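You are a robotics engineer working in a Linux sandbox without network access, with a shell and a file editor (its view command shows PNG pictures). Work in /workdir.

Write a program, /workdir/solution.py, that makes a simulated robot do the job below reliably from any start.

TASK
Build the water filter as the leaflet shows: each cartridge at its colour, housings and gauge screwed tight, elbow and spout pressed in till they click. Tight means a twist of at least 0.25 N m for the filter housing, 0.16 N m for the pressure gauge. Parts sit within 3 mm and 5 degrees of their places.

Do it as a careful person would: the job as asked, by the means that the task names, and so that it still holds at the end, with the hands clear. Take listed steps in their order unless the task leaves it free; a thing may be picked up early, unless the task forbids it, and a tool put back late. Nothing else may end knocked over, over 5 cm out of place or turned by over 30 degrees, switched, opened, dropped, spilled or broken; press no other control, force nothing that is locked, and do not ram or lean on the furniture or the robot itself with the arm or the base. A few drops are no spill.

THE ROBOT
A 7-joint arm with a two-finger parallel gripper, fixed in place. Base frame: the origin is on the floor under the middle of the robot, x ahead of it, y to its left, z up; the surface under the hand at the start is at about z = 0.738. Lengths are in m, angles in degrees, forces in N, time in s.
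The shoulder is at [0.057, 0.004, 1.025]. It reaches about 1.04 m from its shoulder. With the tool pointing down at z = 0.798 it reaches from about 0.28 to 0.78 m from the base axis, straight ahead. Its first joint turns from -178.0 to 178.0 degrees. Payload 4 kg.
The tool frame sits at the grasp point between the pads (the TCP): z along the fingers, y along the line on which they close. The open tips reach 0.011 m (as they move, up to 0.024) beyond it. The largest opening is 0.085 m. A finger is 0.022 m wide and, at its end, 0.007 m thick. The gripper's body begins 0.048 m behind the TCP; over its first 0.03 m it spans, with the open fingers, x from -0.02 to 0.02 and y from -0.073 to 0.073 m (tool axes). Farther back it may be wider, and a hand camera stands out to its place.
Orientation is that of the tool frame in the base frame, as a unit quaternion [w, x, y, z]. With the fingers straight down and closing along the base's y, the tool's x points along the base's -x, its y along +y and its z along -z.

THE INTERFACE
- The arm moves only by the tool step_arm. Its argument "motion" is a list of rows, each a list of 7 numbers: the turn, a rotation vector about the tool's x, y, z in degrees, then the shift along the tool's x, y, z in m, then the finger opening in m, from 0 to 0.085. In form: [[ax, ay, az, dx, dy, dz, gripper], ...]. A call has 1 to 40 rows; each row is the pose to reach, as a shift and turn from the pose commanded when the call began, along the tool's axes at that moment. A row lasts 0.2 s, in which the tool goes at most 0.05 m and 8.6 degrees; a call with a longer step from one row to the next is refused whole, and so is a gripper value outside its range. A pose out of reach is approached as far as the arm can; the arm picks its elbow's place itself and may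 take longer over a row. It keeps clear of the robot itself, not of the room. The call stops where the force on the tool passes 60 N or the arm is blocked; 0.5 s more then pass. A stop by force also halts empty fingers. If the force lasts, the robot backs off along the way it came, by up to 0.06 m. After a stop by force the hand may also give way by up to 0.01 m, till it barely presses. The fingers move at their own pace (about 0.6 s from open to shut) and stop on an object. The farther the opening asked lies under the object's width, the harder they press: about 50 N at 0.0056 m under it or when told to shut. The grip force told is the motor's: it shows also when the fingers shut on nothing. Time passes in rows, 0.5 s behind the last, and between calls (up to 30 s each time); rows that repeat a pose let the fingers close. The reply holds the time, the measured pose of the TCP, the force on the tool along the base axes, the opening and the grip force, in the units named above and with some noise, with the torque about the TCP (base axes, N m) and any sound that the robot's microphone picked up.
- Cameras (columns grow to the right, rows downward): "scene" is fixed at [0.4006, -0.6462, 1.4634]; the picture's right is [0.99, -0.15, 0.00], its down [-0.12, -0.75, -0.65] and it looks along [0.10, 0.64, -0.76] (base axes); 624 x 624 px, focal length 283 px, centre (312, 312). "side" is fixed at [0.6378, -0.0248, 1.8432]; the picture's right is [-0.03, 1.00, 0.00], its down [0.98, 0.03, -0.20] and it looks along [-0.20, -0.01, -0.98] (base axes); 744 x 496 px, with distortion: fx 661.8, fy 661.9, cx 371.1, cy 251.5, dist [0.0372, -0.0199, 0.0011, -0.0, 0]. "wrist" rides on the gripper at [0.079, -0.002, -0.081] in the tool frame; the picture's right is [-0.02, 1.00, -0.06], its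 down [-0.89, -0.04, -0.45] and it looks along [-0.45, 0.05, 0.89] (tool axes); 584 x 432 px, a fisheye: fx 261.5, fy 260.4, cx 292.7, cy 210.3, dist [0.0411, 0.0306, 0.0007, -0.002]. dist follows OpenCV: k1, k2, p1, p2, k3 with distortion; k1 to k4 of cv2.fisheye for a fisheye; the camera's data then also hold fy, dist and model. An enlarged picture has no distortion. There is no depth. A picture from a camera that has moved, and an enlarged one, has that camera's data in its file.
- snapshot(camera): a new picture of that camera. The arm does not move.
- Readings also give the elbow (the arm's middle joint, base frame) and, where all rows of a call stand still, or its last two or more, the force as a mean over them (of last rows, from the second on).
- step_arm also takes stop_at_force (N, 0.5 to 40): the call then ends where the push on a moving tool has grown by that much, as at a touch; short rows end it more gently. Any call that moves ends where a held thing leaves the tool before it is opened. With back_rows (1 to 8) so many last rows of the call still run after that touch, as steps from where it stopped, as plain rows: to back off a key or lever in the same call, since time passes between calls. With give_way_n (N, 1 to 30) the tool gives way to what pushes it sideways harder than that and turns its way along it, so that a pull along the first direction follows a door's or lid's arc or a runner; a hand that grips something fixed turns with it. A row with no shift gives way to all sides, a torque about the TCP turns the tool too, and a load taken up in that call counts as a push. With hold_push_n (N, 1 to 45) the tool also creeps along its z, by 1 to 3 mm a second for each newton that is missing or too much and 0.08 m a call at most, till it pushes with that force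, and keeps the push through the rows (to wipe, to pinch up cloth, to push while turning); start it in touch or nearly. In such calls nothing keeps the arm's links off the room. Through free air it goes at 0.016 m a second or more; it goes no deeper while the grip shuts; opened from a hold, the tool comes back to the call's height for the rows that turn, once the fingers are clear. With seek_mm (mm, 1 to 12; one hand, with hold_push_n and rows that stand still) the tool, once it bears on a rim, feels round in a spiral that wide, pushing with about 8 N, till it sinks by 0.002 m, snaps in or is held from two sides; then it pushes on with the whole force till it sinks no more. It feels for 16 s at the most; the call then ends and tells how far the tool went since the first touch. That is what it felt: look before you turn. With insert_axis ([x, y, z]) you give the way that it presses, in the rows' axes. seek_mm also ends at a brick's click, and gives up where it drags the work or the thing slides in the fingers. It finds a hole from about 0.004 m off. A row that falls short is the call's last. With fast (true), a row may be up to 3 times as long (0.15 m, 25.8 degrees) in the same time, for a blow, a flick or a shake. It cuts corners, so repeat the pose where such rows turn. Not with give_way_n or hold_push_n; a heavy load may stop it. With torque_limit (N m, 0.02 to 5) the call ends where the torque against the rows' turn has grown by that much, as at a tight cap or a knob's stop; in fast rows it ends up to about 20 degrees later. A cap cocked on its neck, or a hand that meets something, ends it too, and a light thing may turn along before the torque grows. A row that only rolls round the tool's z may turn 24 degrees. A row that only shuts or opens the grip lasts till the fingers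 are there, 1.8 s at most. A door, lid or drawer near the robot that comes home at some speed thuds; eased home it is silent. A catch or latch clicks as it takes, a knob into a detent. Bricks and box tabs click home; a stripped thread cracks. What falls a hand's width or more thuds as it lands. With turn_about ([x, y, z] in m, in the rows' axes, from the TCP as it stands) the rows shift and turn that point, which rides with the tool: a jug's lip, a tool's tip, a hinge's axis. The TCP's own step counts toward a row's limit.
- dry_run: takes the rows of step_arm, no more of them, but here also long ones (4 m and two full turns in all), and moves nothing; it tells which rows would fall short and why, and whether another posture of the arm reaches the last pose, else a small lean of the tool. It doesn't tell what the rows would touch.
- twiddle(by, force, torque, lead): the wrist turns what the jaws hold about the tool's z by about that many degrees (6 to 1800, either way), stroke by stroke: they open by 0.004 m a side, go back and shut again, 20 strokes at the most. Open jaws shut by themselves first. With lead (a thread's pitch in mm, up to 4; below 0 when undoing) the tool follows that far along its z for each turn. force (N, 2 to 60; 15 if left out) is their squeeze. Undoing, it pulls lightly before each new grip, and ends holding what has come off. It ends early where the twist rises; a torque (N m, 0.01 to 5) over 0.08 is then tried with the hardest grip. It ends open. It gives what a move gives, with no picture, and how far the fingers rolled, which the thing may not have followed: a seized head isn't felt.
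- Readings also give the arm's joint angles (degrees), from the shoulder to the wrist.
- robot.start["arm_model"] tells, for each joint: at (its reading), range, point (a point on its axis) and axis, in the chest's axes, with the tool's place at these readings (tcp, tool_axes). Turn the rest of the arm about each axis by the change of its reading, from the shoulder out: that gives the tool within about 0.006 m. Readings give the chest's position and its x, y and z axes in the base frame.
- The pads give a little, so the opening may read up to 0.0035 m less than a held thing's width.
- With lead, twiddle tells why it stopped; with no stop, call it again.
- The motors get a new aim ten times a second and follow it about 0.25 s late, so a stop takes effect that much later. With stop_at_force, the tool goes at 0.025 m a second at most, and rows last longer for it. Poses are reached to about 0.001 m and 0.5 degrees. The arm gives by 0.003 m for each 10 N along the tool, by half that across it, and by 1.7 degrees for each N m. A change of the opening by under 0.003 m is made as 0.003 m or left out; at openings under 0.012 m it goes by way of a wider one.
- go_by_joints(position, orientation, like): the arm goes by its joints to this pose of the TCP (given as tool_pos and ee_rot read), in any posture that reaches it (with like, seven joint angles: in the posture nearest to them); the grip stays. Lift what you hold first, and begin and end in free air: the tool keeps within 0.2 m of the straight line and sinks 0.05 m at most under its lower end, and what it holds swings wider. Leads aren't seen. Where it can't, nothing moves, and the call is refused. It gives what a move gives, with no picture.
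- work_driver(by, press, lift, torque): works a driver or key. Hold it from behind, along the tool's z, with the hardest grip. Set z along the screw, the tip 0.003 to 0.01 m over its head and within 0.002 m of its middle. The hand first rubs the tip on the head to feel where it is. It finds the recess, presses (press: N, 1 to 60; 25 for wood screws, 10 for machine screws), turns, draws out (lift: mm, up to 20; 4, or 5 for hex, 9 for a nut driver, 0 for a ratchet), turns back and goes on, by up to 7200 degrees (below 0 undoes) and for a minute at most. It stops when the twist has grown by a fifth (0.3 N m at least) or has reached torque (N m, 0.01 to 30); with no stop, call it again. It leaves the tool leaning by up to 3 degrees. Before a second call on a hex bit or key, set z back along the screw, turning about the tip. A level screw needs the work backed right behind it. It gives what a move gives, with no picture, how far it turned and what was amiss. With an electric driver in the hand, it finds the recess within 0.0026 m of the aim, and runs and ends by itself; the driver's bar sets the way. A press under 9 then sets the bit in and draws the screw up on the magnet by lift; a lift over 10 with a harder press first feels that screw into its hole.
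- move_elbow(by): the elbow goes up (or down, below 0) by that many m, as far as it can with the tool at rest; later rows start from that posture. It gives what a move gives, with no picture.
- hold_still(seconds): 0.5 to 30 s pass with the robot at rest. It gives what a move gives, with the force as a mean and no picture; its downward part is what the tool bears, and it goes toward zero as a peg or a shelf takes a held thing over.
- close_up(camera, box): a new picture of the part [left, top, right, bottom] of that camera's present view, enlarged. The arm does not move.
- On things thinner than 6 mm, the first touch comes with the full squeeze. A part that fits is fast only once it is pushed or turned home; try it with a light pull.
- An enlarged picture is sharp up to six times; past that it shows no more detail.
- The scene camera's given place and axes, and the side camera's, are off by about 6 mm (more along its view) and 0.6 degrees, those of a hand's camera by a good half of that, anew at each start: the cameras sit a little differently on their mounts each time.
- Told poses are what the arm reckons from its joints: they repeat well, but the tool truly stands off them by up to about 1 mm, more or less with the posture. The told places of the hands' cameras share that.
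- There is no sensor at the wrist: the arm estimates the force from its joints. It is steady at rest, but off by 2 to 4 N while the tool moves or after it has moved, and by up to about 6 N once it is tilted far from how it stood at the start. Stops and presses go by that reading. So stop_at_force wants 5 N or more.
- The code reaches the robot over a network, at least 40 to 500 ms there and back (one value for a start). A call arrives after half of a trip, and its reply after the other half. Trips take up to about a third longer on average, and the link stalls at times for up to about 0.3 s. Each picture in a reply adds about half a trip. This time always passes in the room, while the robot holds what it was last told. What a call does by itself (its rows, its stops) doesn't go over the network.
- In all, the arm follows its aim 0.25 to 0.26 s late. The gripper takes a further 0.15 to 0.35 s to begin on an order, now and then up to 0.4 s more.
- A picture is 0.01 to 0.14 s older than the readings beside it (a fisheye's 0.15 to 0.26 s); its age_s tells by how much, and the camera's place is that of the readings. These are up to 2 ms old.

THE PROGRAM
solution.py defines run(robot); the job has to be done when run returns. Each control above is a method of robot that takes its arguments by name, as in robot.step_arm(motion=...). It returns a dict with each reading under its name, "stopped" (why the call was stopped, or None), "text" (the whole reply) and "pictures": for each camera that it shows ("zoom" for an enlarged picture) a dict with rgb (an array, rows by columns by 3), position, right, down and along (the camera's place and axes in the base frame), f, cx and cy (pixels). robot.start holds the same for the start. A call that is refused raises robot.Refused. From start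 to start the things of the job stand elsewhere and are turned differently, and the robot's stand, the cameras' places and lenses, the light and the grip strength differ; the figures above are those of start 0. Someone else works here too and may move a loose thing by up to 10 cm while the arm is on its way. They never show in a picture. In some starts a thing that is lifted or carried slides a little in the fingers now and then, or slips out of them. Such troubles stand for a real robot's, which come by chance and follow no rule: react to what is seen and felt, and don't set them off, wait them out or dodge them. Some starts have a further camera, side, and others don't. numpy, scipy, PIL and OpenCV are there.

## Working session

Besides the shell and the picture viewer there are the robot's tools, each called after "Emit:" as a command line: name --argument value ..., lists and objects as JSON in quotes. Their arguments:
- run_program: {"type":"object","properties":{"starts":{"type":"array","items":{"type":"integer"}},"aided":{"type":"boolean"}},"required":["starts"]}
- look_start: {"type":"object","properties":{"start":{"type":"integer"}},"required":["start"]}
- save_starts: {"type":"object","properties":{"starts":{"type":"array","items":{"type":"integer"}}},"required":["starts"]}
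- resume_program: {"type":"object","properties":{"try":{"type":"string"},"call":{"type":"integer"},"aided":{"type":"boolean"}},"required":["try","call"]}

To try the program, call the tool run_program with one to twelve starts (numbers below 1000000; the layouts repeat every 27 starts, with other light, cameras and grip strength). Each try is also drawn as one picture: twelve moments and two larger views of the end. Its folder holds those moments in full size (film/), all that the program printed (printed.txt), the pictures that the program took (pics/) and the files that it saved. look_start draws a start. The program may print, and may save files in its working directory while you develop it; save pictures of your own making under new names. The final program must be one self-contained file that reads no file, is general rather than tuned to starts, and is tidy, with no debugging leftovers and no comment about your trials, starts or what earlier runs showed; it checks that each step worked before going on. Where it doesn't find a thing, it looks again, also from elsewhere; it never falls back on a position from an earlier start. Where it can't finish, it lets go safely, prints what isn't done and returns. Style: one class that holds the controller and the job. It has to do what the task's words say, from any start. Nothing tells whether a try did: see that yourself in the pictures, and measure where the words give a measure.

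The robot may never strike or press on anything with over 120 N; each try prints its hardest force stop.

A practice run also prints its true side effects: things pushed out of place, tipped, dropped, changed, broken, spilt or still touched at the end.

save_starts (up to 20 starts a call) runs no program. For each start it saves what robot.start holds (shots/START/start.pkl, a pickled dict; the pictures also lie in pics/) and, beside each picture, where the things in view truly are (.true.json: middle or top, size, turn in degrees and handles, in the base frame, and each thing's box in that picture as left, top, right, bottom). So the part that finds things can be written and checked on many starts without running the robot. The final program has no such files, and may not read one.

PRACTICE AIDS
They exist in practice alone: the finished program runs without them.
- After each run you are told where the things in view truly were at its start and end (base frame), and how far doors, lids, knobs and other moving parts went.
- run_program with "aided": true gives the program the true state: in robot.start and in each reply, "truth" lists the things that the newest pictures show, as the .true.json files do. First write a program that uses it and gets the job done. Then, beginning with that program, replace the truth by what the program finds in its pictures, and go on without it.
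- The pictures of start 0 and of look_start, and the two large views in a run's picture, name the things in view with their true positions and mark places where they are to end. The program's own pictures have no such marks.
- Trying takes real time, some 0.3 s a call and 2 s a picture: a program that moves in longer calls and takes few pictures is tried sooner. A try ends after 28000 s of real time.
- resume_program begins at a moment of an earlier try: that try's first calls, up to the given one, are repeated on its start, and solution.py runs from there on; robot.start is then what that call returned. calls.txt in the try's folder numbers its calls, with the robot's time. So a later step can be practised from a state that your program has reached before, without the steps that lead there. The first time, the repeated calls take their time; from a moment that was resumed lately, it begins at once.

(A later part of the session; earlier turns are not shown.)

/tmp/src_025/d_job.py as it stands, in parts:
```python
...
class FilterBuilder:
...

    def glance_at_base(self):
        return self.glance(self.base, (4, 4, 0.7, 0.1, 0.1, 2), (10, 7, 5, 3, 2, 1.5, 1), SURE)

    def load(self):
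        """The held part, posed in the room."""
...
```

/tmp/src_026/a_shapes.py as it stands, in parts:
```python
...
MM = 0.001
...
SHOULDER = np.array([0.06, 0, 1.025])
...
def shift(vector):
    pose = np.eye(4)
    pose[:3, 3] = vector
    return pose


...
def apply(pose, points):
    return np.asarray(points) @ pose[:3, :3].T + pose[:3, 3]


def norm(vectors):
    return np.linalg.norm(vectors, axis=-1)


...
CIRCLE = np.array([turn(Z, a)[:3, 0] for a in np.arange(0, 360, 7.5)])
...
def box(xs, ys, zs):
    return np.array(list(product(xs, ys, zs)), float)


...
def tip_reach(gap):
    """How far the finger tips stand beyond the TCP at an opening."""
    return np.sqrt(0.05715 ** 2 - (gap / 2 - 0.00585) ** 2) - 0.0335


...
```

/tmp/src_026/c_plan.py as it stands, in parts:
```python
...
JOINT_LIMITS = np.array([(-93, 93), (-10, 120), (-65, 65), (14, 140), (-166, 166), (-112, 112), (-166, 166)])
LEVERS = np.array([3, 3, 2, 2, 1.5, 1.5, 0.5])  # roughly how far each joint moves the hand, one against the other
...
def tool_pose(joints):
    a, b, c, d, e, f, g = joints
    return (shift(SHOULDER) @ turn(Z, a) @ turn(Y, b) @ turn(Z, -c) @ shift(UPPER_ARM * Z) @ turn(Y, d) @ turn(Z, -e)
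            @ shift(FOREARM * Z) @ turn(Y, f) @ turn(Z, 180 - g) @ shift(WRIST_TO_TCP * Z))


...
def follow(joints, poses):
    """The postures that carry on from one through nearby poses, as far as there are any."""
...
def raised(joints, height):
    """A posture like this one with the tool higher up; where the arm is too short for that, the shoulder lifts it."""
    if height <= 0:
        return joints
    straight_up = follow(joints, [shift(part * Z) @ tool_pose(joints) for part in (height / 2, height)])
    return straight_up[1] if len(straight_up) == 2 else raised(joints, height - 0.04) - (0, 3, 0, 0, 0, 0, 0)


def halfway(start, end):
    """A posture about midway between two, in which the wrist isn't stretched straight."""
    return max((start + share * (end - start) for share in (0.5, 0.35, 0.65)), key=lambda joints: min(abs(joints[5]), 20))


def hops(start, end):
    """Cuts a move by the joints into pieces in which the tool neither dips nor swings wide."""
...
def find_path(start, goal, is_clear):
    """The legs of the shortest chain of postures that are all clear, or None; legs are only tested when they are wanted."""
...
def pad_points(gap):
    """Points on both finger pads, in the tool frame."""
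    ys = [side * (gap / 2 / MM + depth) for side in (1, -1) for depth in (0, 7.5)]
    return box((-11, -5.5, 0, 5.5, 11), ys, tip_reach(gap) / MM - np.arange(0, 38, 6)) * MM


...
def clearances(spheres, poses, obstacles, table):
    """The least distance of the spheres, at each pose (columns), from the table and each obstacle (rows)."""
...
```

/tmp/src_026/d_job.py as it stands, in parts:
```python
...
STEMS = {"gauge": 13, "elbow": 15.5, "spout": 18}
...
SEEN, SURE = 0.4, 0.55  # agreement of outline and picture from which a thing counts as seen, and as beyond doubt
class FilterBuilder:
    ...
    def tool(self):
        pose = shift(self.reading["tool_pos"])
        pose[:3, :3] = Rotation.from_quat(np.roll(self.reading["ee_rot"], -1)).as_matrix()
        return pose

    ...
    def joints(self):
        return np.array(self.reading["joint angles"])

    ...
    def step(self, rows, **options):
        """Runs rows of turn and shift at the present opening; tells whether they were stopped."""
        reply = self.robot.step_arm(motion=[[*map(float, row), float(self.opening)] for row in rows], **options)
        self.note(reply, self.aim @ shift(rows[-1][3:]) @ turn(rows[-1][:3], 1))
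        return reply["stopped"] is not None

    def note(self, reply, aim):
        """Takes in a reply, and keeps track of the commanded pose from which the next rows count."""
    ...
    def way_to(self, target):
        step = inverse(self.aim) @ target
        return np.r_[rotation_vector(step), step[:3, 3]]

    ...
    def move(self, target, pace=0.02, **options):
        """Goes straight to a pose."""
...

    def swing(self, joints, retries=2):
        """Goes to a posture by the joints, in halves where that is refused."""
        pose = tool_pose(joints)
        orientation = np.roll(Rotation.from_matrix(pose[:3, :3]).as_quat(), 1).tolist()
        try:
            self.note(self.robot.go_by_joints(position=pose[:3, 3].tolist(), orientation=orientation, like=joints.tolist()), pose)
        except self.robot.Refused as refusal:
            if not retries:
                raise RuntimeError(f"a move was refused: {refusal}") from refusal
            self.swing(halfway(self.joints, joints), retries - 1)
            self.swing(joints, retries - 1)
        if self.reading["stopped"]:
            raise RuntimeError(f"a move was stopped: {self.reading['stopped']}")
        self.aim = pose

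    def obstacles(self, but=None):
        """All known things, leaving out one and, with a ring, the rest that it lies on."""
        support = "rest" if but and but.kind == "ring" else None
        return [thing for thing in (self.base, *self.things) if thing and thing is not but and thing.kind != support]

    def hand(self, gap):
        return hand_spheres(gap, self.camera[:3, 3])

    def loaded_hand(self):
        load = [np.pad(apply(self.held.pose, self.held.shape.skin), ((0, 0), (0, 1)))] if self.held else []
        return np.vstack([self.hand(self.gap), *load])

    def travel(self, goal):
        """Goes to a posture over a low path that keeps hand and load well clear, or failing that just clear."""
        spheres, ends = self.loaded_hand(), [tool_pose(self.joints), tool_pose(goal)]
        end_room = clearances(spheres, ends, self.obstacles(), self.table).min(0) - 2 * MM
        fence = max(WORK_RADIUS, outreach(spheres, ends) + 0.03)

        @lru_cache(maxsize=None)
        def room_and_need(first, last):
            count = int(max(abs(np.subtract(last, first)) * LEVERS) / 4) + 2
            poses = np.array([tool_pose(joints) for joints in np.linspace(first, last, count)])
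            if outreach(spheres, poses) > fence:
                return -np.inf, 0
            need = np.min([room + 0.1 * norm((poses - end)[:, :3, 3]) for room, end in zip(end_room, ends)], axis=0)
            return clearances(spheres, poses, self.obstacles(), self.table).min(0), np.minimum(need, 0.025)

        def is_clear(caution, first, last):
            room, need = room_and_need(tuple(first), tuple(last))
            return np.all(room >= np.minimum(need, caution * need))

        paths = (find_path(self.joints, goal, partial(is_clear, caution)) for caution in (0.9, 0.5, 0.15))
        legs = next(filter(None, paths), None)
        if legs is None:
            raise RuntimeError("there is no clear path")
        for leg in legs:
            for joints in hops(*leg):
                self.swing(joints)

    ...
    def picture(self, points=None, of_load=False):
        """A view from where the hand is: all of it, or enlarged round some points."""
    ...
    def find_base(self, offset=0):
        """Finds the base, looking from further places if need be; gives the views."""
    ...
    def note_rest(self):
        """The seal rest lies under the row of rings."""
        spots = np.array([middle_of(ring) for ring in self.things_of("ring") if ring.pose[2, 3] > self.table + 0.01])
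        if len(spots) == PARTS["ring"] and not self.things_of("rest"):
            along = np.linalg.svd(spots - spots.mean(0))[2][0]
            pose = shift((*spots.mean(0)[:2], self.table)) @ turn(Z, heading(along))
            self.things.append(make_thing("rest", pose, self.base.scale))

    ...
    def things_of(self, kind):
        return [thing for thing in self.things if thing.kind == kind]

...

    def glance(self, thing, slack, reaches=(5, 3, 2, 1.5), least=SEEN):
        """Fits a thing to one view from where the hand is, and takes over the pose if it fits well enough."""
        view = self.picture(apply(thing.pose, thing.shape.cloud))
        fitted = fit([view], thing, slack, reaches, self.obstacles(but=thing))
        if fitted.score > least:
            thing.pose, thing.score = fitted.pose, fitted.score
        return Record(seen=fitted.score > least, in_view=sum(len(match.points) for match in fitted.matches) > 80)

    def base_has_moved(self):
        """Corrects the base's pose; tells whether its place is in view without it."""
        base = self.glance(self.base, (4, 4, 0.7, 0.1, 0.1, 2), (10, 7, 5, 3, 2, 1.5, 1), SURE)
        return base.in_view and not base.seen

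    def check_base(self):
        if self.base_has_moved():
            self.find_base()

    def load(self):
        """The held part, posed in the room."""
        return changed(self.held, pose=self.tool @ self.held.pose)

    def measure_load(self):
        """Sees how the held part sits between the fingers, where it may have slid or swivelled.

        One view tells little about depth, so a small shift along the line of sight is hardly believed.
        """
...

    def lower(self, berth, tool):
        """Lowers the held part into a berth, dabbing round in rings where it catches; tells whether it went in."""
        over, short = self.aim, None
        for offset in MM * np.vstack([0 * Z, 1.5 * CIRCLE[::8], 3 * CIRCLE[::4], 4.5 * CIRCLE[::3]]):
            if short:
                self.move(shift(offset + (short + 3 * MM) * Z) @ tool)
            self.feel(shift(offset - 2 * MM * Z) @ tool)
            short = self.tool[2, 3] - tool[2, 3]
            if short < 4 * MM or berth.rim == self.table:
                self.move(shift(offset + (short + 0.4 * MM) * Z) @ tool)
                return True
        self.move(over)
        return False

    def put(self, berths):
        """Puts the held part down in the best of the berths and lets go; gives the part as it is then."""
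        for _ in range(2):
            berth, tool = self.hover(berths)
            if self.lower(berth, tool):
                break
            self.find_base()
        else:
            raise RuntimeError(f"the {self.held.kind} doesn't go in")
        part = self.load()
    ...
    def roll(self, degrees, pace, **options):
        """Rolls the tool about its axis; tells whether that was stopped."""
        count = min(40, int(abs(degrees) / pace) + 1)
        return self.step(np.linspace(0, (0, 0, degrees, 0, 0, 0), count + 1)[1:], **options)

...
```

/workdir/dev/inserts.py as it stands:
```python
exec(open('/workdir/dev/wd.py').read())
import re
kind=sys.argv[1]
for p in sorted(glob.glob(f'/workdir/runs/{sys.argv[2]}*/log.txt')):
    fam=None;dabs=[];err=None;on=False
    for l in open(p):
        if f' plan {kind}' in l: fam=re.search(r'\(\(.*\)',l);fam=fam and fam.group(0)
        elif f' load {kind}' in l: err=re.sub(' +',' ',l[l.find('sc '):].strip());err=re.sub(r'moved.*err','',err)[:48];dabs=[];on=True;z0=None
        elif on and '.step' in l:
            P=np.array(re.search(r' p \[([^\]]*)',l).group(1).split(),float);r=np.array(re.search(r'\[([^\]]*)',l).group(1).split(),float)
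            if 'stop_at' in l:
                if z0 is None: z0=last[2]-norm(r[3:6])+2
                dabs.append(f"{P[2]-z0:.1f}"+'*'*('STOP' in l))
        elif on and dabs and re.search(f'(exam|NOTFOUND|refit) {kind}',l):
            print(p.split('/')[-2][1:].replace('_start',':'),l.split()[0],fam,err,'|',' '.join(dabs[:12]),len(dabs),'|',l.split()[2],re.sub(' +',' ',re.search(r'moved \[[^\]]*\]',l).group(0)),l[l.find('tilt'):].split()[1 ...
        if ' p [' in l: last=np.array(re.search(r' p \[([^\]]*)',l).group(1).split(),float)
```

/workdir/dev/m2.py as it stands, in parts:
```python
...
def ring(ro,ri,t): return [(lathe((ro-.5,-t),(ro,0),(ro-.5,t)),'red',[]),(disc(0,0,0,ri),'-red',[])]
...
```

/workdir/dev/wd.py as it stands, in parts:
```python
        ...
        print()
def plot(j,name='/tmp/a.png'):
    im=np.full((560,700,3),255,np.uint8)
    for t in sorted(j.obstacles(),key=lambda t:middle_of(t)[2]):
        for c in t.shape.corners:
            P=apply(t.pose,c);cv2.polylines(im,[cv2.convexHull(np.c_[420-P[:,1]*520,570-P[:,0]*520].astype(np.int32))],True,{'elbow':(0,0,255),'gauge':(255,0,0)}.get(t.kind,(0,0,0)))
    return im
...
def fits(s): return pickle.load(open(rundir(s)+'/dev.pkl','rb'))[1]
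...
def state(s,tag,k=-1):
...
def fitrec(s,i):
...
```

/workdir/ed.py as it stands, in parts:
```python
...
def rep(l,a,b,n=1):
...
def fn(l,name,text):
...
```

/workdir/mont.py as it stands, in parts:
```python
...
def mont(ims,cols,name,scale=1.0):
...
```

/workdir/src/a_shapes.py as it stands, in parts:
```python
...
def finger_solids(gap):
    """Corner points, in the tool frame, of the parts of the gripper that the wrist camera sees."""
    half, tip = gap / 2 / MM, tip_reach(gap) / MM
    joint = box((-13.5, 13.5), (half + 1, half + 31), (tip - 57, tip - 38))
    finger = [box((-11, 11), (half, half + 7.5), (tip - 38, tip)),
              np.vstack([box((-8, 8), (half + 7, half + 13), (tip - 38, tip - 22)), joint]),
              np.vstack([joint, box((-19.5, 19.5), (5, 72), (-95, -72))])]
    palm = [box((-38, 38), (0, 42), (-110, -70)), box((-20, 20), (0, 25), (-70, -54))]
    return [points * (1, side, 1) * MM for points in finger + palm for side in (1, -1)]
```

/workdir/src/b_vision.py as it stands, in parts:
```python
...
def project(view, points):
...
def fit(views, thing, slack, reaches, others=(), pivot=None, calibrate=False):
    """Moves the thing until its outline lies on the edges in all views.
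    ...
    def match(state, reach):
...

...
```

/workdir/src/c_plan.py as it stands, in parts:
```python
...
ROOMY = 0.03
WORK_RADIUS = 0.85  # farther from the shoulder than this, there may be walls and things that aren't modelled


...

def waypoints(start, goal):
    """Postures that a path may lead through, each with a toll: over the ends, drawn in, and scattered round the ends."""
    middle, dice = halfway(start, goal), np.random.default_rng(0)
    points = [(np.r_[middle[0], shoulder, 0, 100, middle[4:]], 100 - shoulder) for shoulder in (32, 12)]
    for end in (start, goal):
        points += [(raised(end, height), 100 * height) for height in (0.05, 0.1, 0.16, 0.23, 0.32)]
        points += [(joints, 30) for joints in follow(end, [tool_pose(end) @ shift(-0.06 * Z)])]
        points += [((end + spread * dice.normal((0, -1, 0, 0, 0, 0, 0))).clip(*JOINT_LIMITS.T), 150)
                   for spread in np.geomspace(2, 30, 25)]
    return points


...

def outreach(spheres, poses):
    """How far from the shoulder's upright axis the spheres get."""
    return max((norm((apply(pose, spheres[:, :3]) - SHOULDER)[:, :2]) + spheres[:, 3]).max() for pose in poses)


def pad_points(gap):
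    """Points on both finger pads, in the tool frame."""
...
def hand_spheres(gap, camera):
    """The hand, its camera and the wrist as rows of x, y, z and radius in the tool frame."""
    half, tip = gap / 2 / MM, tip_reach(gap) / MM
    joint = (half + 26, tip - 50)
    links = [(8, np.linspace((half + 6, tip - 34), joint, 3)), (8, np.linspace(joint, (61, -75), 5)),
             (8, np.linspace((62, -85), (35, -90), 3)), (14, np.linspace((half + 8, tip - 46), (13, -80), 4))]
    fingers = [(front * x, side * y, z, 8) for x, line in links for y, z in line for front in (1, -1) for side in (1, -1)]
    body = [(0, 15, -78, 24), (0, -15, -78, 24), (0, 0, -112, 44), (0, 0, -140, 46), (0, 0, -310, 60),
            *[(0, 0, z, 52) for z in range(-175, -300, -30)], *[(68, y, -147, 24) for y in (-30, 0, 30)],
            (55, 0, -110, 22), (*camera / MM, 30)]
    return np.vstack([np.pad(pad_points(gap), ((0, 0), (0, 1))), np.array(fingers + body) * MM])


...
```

```bash
cd /workdir && cat > /tmp/t2.py <<'E'
exec(open('/workdir/dev/wd.py').read())
for p in sorted(glob.glob('/workdir/runs/026*/dev.pkl')):
    s=p.split('/')[-2]
    for f in fits(s):
        if f['tag']=='FAILED' and f['before'][0]=='base':
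            r=fitrec(s,f['i']);t=fit(r.views,r.before,(4,4,.7,.1,.1,2),(10,7,5,3,2,1.5,1),r.others);x=[x for x in r.truth if 'base' in x['name']]
            e=lambda t:((apply(t.pose,Z*.0298*t.scale)-x[0]['centre'])*1e3).round(1) if x else ''
            print(s[-2:],f['i'],round(t.score,2),sum(len(m.points) for m in t.matches),'max shift',round(norm(apply(t.pose,t.shape.cloud)-apply(r.before.pose,t.shape.cloud)).max()*1e3,1),e(r.before),e(t))
E
./py /tmp/t2.py
```

```text
39 93 0.42 213 max shift 2.2 [-0.2  0.1  1. ] [0.5 2.1 1. ]
39 94 0.44 213 max shift 1.6 [ 0.1 -0.3  1. ] [-0.2  1.3  0.9]
45 52 0.52 83 max shift 1.8 [-0.  -0.6  0.6] [-0.1 -0.7  0.3]
48 95 0.43 184 max shift 2.4 [0.3 0.5 1.5] [ 0.9 -1.4  1.3]
48 96 0.46 184 max shift 1.2 [-0.5 -0.7  1.1] [-0.  -1.1  1. ]
48 107 0.43 184 max shift 2.1 [-0.4 -1.3  1.2] [ 0.5 -0.7  1.1]
48 108 0.49 184 max shift 2.4 [-0.6 -1.1  0.5] [ 0.1 -0.1  0.4]
49 103 0.47 222 max shift 1.9 [0.3 0.8 0.2] [-1.2  1.5 -0.2]
49 104 0.49 222 max shift 2.7 [0.8 1.1 0.1] [-1.3  1.4 -0.3]
50 105 0.55 159 max shift 2.6 [-0.6  1.5 -1.4] [ 0.3 -0.6 -1.1]
50 106 0.54 155 max shift 1.8 [-0.5  1.2 -1.7] [ 0.3 -0.4 -1.4]
```

```bash
cd /workdir && cat > /tmp/t2.py <<'E'
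exec(open('/workdir/dev/wd.py').read())
r=fitrec(50,100);v=r.views[0];k=1.6
im=cv2.resize((255*(v.raw['rgb']/255.)**.55).astype(np.uint8),None,fx=k,fy=k,interpolation=cv2.INTER_CUBIC)
half,tip=v.gap/2/MM,tip_reach(v.gap)/MM
for side in (1,-1):
  for d,x,col in ((0,11,(0,255,0)),(7.5,11,(0,255,0)),(13,7.5,(255,0,0))):
    for z in range(0,40,5):
        p=project(v,apply(v.tool,np.array([x,side*(half+d),tip-z])*MM))*k;cv2.circle(im,tuple(p.astype(int).tolist()),2,col,-1)
j=state(50,'setback',[round(f['t']) for f in fits(50) if f['tag']=='setback'].index(1339))
for p in project(v,apply(j.tool,box((-11,11),(-20.3,-12.8,12.8,20.3),[tip])*MM))*k: cv2.circle(im,tuple(p.astype(int).tolist()),3,(255,255,0),-1)
mont([im[200:]],1,'/tmp/a.png')
E
./py /tmp/t2.py; ./lg 50 1339 1350 | cut -c1-150; ./lg 50 1425 1450 | cut -c1-170
```

```text
1339.3 .step [-0.0 0.0 -0.0 0.0 -0.0 40.0 25.4] {'saf': 8} p [ 557.8 -370.2 780.0] F [ 1.0 -1.0 1.0] Tz 0.02 g 25.6 STOP stopped in row 7: the force o
1339.3 SETBACK RuntimeError: the fingers met something on their way to the elbow < f mount_next mount_next take reach_for
1341.5 .step [ 0.0 0.0 0.0 0.0 0.0 0.0 35.6] p [ 558.5 -368.9 780.2] F [ 0.9 -1.3 0.7] Tz -0.01 g 35.6 
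1343.1 .step [ 0.0 0.0 0.0 -0.0 0.0 -45.0 35.6] p [ 569.4 -368.8 823.0] F [ 0.8 -0.8 0.2] Tz -0.04 g 35.6 
1344.3 .go_b [-32 64 0 32 8 95 34] p [ 568.4 -369.5 873.1] F [ 0.1 -0.9 -1.3] Tz -0.08 g 35.6 
1345.5 .go_b [-32 63 0 24 8 103 35] p [ 568.7 -369.4 922.8] F [ 1.0 -0.8 -0.6] Tz -0.17 g 35.6 
1346.9 .step [ 0.0 0.0 0.0 0.0 0.0 0.0 85.0] p [ 568.6 -369.4 922.4] F [ 0.9 -1.0 -0.7] Tz -0.18 g 85.2 
1427.7 .go_b [-20 37 1 84 23 55 -27] p [ 536.0 -296.7 899.1] F [0.1 0.3 1.1] Tz 0.18 g 85.2 
1431.7 .go_b [-47 48 0 56 -12 79 11] p [ 511.9 -391.7 915.5] F [ 0.1 1.2 -0.7] Tz 0.02 g 85.2 
1432.8 #101 exam elbow sc 0.84 moved [-0.2 -1.0 0.7] [-0.3 -0.2 0.0] err [ 0.5 0.0 -0.4] tilt 89.9/90 yaw 92.3/92.0
1432.8 plan elbow 45 6.5 ((8, 0), 90) 1.7s
1436.5 .step [ 0.0 0.0 0.0 0.0 0.0 0.0 30.0] p [ 511.9 -391.6 915.9] F [ 0.0 1.3 -0.5] Tz 0.0 g 30.0 
1438.9 .go_b [-38 53 -1 66 1 59 39] p [ 548.1 -369.6 807.2] F [0.8 0.1 0.6] Tz -0.03 g 30.0 
1440.0 #103 refit elbow sc 0.75 moved [ 0.2 0.0 -0.2] [-0.1 -0.4 -0.0] err [ 0.6 0.1 -0.6] tilt 89.9/90 yaw 91.9/92.0
1441.5 .step [-0.0 0.0 0.4 0.2 -0.1 5.2 25.4] p [ 548.5 -369.4 802.1] F [ 0.3 -0.4 0.5] Tz 0.13 g 24.8 
1444.6 .step [-0.0 -0.0 -0.0 0.0 0.0 40.0 25.4] {'saf': 8} p [ 549.0 -369.8 761.8] F [0.7 0.0 1.4] Tz 0.17 g 24.8 
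1446.0 .step [0.0 0.0 0.0 0.0 0.0 0.0 0.0] p [ 549.0 -369.8 761.7] F [0.5 0.5 1.5] Tz 0.19 g 18.5 
1447.6 .step [ 0.1 0.1 0.1 -0.0 -0.3 -34.8 0.0] p [ 548.9 -369.8 796.9] F [ 0.5 0.2 -1.2] Tz -0.05 g 18.5 
1448.7 #104 load elbow sc 0.85 moved [0.3 0.0 0.1] [-0.2 0.2 0.1] err [ 1.6 0.5 -1.0] tilt 89.5/90 yaw 91.9/92.0
```

View /tmp/a.png

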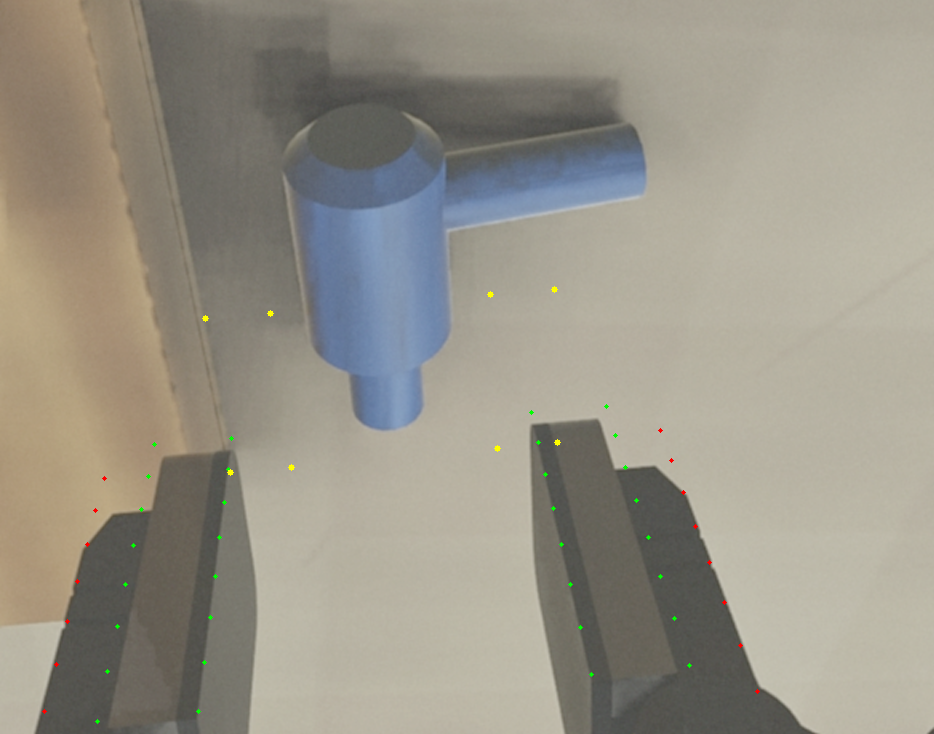

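```bash
cd /workdir && cat > /tmp/e.py <<'E'
from ed import *
rep('a',"box((-8, 8), (half + 7, half + 13), (tip - 38, tip - 22))","box((-8, 8), (half + 7, half + 13), (tip - 38, tip - 22))")
rep('a',"""    finger = [box((-11, 11), (half, half + 7.5), (tip - 38, tip)),
""","""    finger = [box((-11, 11), (half, half + 7.5), (tip - 38, tip)), box((-8, 8), (half, half + 13), (tip - 38, tip - 8)),
""")
rep('c',"""    return np.vstack([np.pad(pad_points(gap), ((0, 0), (0, 1))), np.array(fingers + body) * MM])""",
"""    backs = [(*point, 0) for point in box((-7, 0, 7), (-half - 12.5, half + 12.5), tip - np.arange(9, 30, 6))]
    return np.vstack([np.pad(pad_points(gap), ((0, 0), (0, 1))), np.array(backs + fingers + body) * MM])""")
fn('c','waypoints','''
def flips_askew(start, end):
    """Whether the wrist goes through its straight position with the forearm twisted, which a loaded arm may refuse."""
    return start[5] * end[5] < 0 and abs(start[4] + (end[4] - start[4]) * start[5] / (start[5] - end[5])) > 35


def waypoints(start, goal):
    """Postures that a path may lead through, each with a toll: drawn in, over the ends, and scattered round them."""
    middle, dice = halfway(start, goal), np.random.default_rng(0)
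    points = [(np.r_[middle[0], shoulder, 0, 100, middle[4:]], 100 - shoulder) for shoulder in (32, 12)]
    for end in (start, goal):
        points += [(raised(end, height), 100 * height) for height in (0.05, 0.1, 0.16, 0.23, 0.32)]
        points += [(joints, 30) for joints in follow(end, [tool_pose(end) @ shift(-0.06 * Z)])]
        points += [(np.r_[end[0], shoulder, 0, 108, 0, bend, np.clip(end[4] + end[6], -160, 160)], 100 - shoulder)
                   for shoulder in (24, 12) for bend in (-12, 12)]
        points += [((end + spread * dice.normal((0, -1, 0, 0, 0, 0, 0))).clip(*JOINT_LIMITS.T), 150)
                   for spread in np.geomspace(2, 30, 25)]
    return points
''')
fn('c','outreach','''
def outreach(spheres, poses):
    """How near to the shoulder's upright axis the spheres get, and how far from it."""
    radii = np.array([norm((apply(pose, spheres[:, :3]) - SHOULDER)[:, :2]) for pose in poses])
    return (radii - spheres[:, 3]).min(), (radii + spheres[:, 3]).max()
''')
rep('c',"""WORK_RADIUS = 0.85  # farther from the shoulder than this, there may be walls and things that aren't modelled
""","""BODY_RADIUS = 0.17  # nearer to the shoulder than this, the hand meets the robot itself
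WORK_RADIUS = 0.85  # farther from it than this, there may be walls and things that aren't modelled
""")
fn('d','swing','''
    def swing(self, joints, retries=2):
        """Goes to a posture by the joints, in halves where that is refused; tells whether it got there."""
        pose = tool_pose(joints)
        orientation = np.roll(Rotation.from_matrix(pose[:3, :3]).as_quat(), 1).tolist()
        try:
            reply = self.robot.go_by_joints(position=pose[:3, 3].tolist(), orientation=orientation, like=joints.tolist())
        except self.robot.Refused:
            return retries > 0 and all(self.swing(stop, retries - 1) for stop in (halfway(self.joints, joints), joints))
        self.note(reply, pose)
        if reply["stopped"]:
            raise RuntimeError(f"a move was stopped: {reply['stopped']}")
        return True
''')
fn('d','travel','''
    def route(self, goal, wary):
        """The postures along a low path that keeps hand and load well clear, or failing that just clear."""
        spheres, ends = self.loaded_hand(), [tool_pose(self.joints), tool_pose(goal)]
        end_room = clearances(spheres, ends, self.obstacles(), self.table).min(0) - 2 * MM
        inmost, outmost = outreach(spheres, ends)

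        @lru_cache(maxsize=None)
        def room_and_need(first, last):
            count = int(max(abs(np.subtract(last, first)) * LEVERS) / 4) + 2
            poses = np.array([tool_pose(joints) for joints in np.linspace(first, last, count)])
            near, far = outreach(spheres, poses)
            if near < min(BODY_RADIUS, inmost - 0.03) or far > max(WORK_RADIUS, outmost + 0.03):
                return -np.inf, 0
            need = np.min([room + 0.1 * norm((poses - end)[:, :3, 3]) for room, end in zip(end_room, ends)], axis=0)
            return clearances(spheres, poses, self.obstacles(), self.table).min(0), np.minimum(need, 0.025)

        def is_clear(caution, first, last):
            room, need = room_and_need(tuple(first), tuple(last))
            return np.all(room >= np.minimum(need, caution * need)) and not (wary and flips_askew(first, last))

        paths = (find_path(self.joints, goal, partial(is_clear, caution)) for caution in (0.9, 0.5, 0.15))
        legs = next(filter(None, paths), None)
        if legs is None:
            raise RuntimeError("there is no clear path")
        return [joints for leg in legs for joints in hops(*leg)]

    def travel(self, goal):
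        """Goes to a posture round all obstacles, by a warier route if the first is refused."""
        if not any(all(map(self.swing, self.route(goal, wary))) for wary in (False, True)):
            raise RuntimeError("the arm finds no way to its next place")
''')
fn('d','obstacles','''
    def obstacles(self, but=None):
        """All known things, leaving out one and, with a ring that lies on it, the rest."""
        support = "rest" if but and self.lies_on_rest(but) else None
        return [thing for thing in (self.base, *self.things) if thing and thing is not but and thing.kind != support]

    def lies_on_rest(self, thing):
        return thing.kind == "ring" and thing.pose[2, 3] > self.table + 0.01
''')
rep('d',"""for ring in self.things_of("ring") if ring.pose[2, 3] > self.table + 0.01])""","""for ring in self.things if self.lies_on_rest(ring)])""")
fn('d','feel','''
    def feel(self, target, again=True):
        """Goes straight to a pose, the last bit slowly; tells whether a touch stopped it.

        The jolt of setting off can pass for a touch, so a stop right at the beginning has to come twice.
        """
        way, start = self.way_to(target), self.tool[:3, 3]
        length = norm(way[3:])
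        left = np.r_[np.arange(0, 6 * MM, MM), np.arange(6 * MM, 0.17, 5 * MM)]
        touched = self.step(np.outer(1 - left[left < length][::-1] / length, way), stop_at_force=8)
        return self.feel(target, False) if touched and again and norm(self.tool[:3, 3] - start) < MM else touched
''')
fn('d','glance','''
    def glance(self, thing, slack, reaches=(5, 3, 2, 1.5), least=SEEN):
        """Fits a thing to one view from where the hand is, and takes over the pose if it fits well enough."""
        corners = apply(thing.pose, thing.shape.cloud)
        fitted = fit([self.picture(corners)], thing, slack, reaches, self.obstacles(but=thing))
        if fitted.score > least:
            thing.pose, thing.score = fitted.pose, fitted.score
        return Record(seen=fitted.score > least, in_view=sum(len(match.points) for match in fitted.matches) > 80,
                      unmoved=fitted.score > 0.33 and norm(apply(fitted.pose, thing.shape.cloud) - corners).max() < 3 * MM)
''')
fn('d','base_has_moved','''
    def glance_at_base(self):
        return self.glance(self.base, (4, 4, 0.7, 0.1, 0.1, 2), (10, 7, 5, 3, 2, 1.5, 1), SURE)
''')
fn('d','check_base','''
    def check_base(self):
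        """Corrects the base's pose, from other places if it doesn't show well from here."""
        base = self.glance_at_base()
        if base.in_view and not base.seen:
            self.find_base()

    def base_has_moved(self):
        """Corrects the base's pose; tells whether its place is in view without it."""
        base = self.glance_at_base()
        return base.in_view and not (base.seen or base.unmoved)
''')
fn('d','lower','''
    def lower(self, berth, tool):
        """Lowers the held part into a berth, dabbing round in rings where it catches; tells whether it went in.

        Where the fingers let a stem in by a few mm only, it counts as in from half of that, or once it has sunk
        clearly below the level at which the other dabs ended.
        """
        over, levels = self.aim, []
        depth = berth.rim + MM - (tool @ self.held.pose)[2, 3]
        allowed = np.clip(depth / 2, 1.7 * MM, 4 * MM) if self.held.kind in STEMS else 4 * MM
        inner = [0 * Z, 1.5 * CIRCLE[::8]]
        for offset in MM * np.vstack([*inner, 3 * CIRCLE[::4], *inner, 4.5 * CIRCLE[::3]]):
            if levels:
                self.move(shift(offset + (levels[-1] + 3 * MM) * Z) @ tool)
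            self.feel(shift(offset - 2 * MM * Z) @ tool)
            levels.append(self.tool[2, 3] - tool[2, 3])
            sunk = levels[-1] < min(4 * MM, np.median(levels) - 2.5 * MM)
            if levels[-1] < allowed or sunk or berth.rim == self.table:
                self.move(shift(offset + (levels[-1] + 0.4 * MM) * Z) @ tool)
                return True
        self.move(over)
        return False
''')
E
PYTHONPATH=. python /tmp/e.py; grep -n "obstacles(but" src/d_job.py | cut -c1-130; cat dev/plan_test.py
```

```text
198:        target, others, views = middle_of(thing), self.obstacles(but=thing), []
304:            cartridge.colour = colour_of(best_views(views, cartridge, self.obstacles(but=cartridge), 3), cartridge)
386:        found = self.find(part.kind, 1, chart, self.obstacles(but=part), [part], middle)
397:        fitted = fit([self.picture(corners)], thing, slack, reaches, self.obstacles(but=thing))
481:            if all(distance_to(other, mouth + 0.015 * Z) > 0.03 for other in self.obstacles(but=block)):
516:                    cost += effort + crowding(spheres, poses, self.obstacles(but=part), self.table)
528:            others, spares = self.obstacles(but=part), [(0.007, 0.7)] + [(0.014, 0)] * (part.kind != "ring")
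557:                    room = clearances(self.hand(grip.opening), poses, self.obstacles(but=part), self.table).min(0)
570:        skin, others, shifts = apply(part.pose, part.shape.skin[::3]), self.obstacles(but=part), []
599:                            spheres, poses, self.obstacles(but=part), self.table) < 1.5:
exec(open('/workdir/dev/wd.py').read())
def go(s):
    j=W(s);out=f'{s:2d}';t0=time.time()
    def at(q): T=tool_pose(q);j.reading={**j.reading,'joint angles':q,'tool_pos':T[:3,3],'ee_rot':np.roll(Rotation.from_matrix(T[:3,:3]).as_quat(),1)};j.sw.append(q)
    j.swing=at;j.sw=[]
    j.examine=lambda p:None;j.glance=lambda *a:None;j.picture=lambda *a:None
    for kind in PARTS:
        out+=' '+kind[:2].upper()
        while j.open_seats(kind) and j.things_of(kind):
            g,part=min(((j.plan_transfer(p,[j.seat_berth(j.seat_for(p))]),p) for p in j.things_of(kind)),key=lambda x:x[0].cost);seat=j.seat_for(part)
            for k in range(4):
                B=[j.seat_berth(seat)]+j.side_berths(part);g=j.plan_transfer(part,B)
                if g.cost==np.inf: out+=' FAIL';break
                p=j.plan_put(part,g.local,g.width,B);out+=f" {angle(g.local[:3,2],-Z):.0f}{'u' if g.family[1] else ''}:{g.cost:.0f}"
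                j.things=[t for t in j.things if t is not part];j.held=changed(part,pose=inverse(g.local));at(follow(g.joints,[shift(.035*Z)@g.tool,g.tool][:1])[0] if follow(g.joints,[shift(.035*Z)@g.tool]) else g.joints);j.reading['finger_gap']=g.width;j.sw=[]
                try: j.travel(p.joints);out+='D'*any(q[3]==100 for q in j.sw)+(lambda z:f'h{z*100:.0f}'*int(z>.3))(max(tool_pose(q)[2,3] for q in j.sw)-j.table)
                except RuntimeError: out+='NOPATH'
                j.held=None;j.things.append(part)
                part.pose=p.berth.pose@turn(Z,p.bearing-heading(g.local[:,1]))
                if p.berth.seat: break
                out+=f'>{angle(part.pose[:3,2],Z):.0f}'
            if kind not in('ring','cartridge') and j.sits_in(seat,part):
                try:
                    for k in range(4):
                        off=j.offset_from(seat,part).turn;g=j.plan_twist(part,[-220] if kind in ROUND else [-off,360*np.sign(off)-off][:1+(kind=='elbow')]);out+=f'({g.turn:.0f})';part.pose=part.pose@turn(Z,g.turn)
                        if abs(j.offset_from(seat,part).turn)<1: break
                except RuntimeError: out+='(NOROOM)'
            part.pose=j.spot_on(j.base,seat.at,SEATED[kind][1]);j.confirm(part,seat)
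    return out+f' {time.time()-t0:.0f}s'
print('\n'.join(pmap(go,list(map(int,sys.argv[1:])) or NEW+OLD)))
```

```bash
cd /workdir && sed -i "s/j.sw.append(q)$/j.sw.append(q);return True/; s/j.glance=lambda \*a:None/j.glance=lambda *a:Record(seen=True,in_view=True)/" dev/plan_test.py && python - <<'E'
s=open('/workdir/dev/plan_test.py').read()
s=s.replace("                try: j.travel(p.joints);","""                try:
                    Q=[j.joints]+j.route(p.joints,False)
                    if any(flips_askew(a,b) for a,b in zip(Q,Q[1:])): out+='F';Q=j.route(p.joints,True);out+=str(len(Q))
                except RuntimeError: out+='-'
                try: j.travel(p.joints);""")
open('/workdir/dev/plan_test.py','w').write(s)
E
time ./py dev/plan_test.py
```

```text
Still running in the background as job /tmp/bash_jobs.1000/2bb0e7dc6dff (pid 11973).
```

```bash
cat /tmp/bash_jobs.1000/2bb0e7dc6dff/stdout /tmp/bash_jobs.1000/2bb0e7dc6dff/stderr | sed 's/(-220)//g; s/RI.*HO/HO/' | cut -c1-220; grep -c "RI.*FAIL.*HO" /tmp/bash_jobs.1000/2bb0e7dc6dff/stdout
```

```text
 4 HO 60u:3 75:3F4h30 90:3F3Dh33 GA 0:1(-115) EL 60:4h33(-113) SP 0u:0(0) 66s
 5 HO 0u:0h32 75:3F2h30 75:3F3h35 GA 0:0 EL 45u:3(-69) SP 25u:1(0) 71s
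 7 HO 45u:2h31 75:3F4h36 75u:3h36 GA 0u:1(-201) EL 45u:4F6h36(111) SP 0u:1(-0) 65s
 9 HO 60u:3 75u:3 75:3F4 GA 30:1(-96) EL 60:4F4(-145) SP 0:0(-0) 68s
10 HO 75:3F4h31 90u:3h36 90:3F4Dh33 GA 120u:10F4h35>90 45u:2h31 EL 75:4F3h34(-68) SP 0:1(15) 67s
15 HO 60u:2F4 60u:2h39 90u:3h33 GA 0:0(-67) EL 45u:4F6(-115) SP 0:1h37(0) 65s
16 HO 60u:2h34 75:2F4h35 90:3h49 GA 0:0(-191) EL 60:4F5(-70) SP 0:1(-0) 79s
18 HO 45u:2 75:2F4h39 20u:3h43 GA 120u:10F4>90 60u:2(-67) EL 45u:4(132)(9) SP 0u:0(-0) 79s
20 HO 45u:2h35 60u:2h30 75u:3 GA 120u:10F4D>90 75:4F3h35(-163) EL 75:5(156) SP 25u:1h41(-0) 70s
22 HO 35u:2F6 75:3h30 45u:3F4h33 GA 120u:10F4>90 60u:3(-57) EL 45u:5F5(-69) SP 25u:1(-30) 74s
23 HO 0u:0h32 60u:2h49 60u:3F4h36 GA 0u:1(-105) EL 90u:10>90 45u:3h38(-99) SP 25u:1(0) 81s
24 HO 75:2F3h34 75:2h30 90:3h30 GA 120u:10F4h33>90 75:4(-115) EL 45u:3F3(8) SP 0:0(0) 80s
 1 HO 45u:2F3h36 90u:3h30 45u:2F4 GA 120u:11F4>90 60u:2h35(-210) EL 90:10>90 45u:3(141) SP 25u:1(0) 79s
 2 HO 45u:2F5 45u:2 75:3F3D GA 45u:2F5(-201) EL 45u:4(94)(47) SP 0:0(-0) 64s
 3 HO 60u:2h36 75u:3h36 120:10>90 75u:3h42 GA 0:0 EL 60:5(-70) SP 0:1h33(-30) 66s
 8 HO 0u:0h31 45u:2F4 35u:2F4Dh38 GA 30:2(-191) EL 60u:4(-69) SP 0:1(-0) 67s
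13 HO 20u:1 45u:2F6h34 75:2F3Dh32 GA 0u:0(-201) EL 90u:10>90 45u:3(132)(9) SP 0:1(-0) 74s
17 HO 45u:2F5h36 45u:2 75:5 GA 0:1(-124) EL 90:12>90 45u:3(86)(10) SP 0:0(0) 68s

real	10m42.827s
user	21m8.839s
sys	0m2.364s
0
```

```bash
cd /workdir && ./mk dev 'MAXSET=9'
```

```text
(no output)
```

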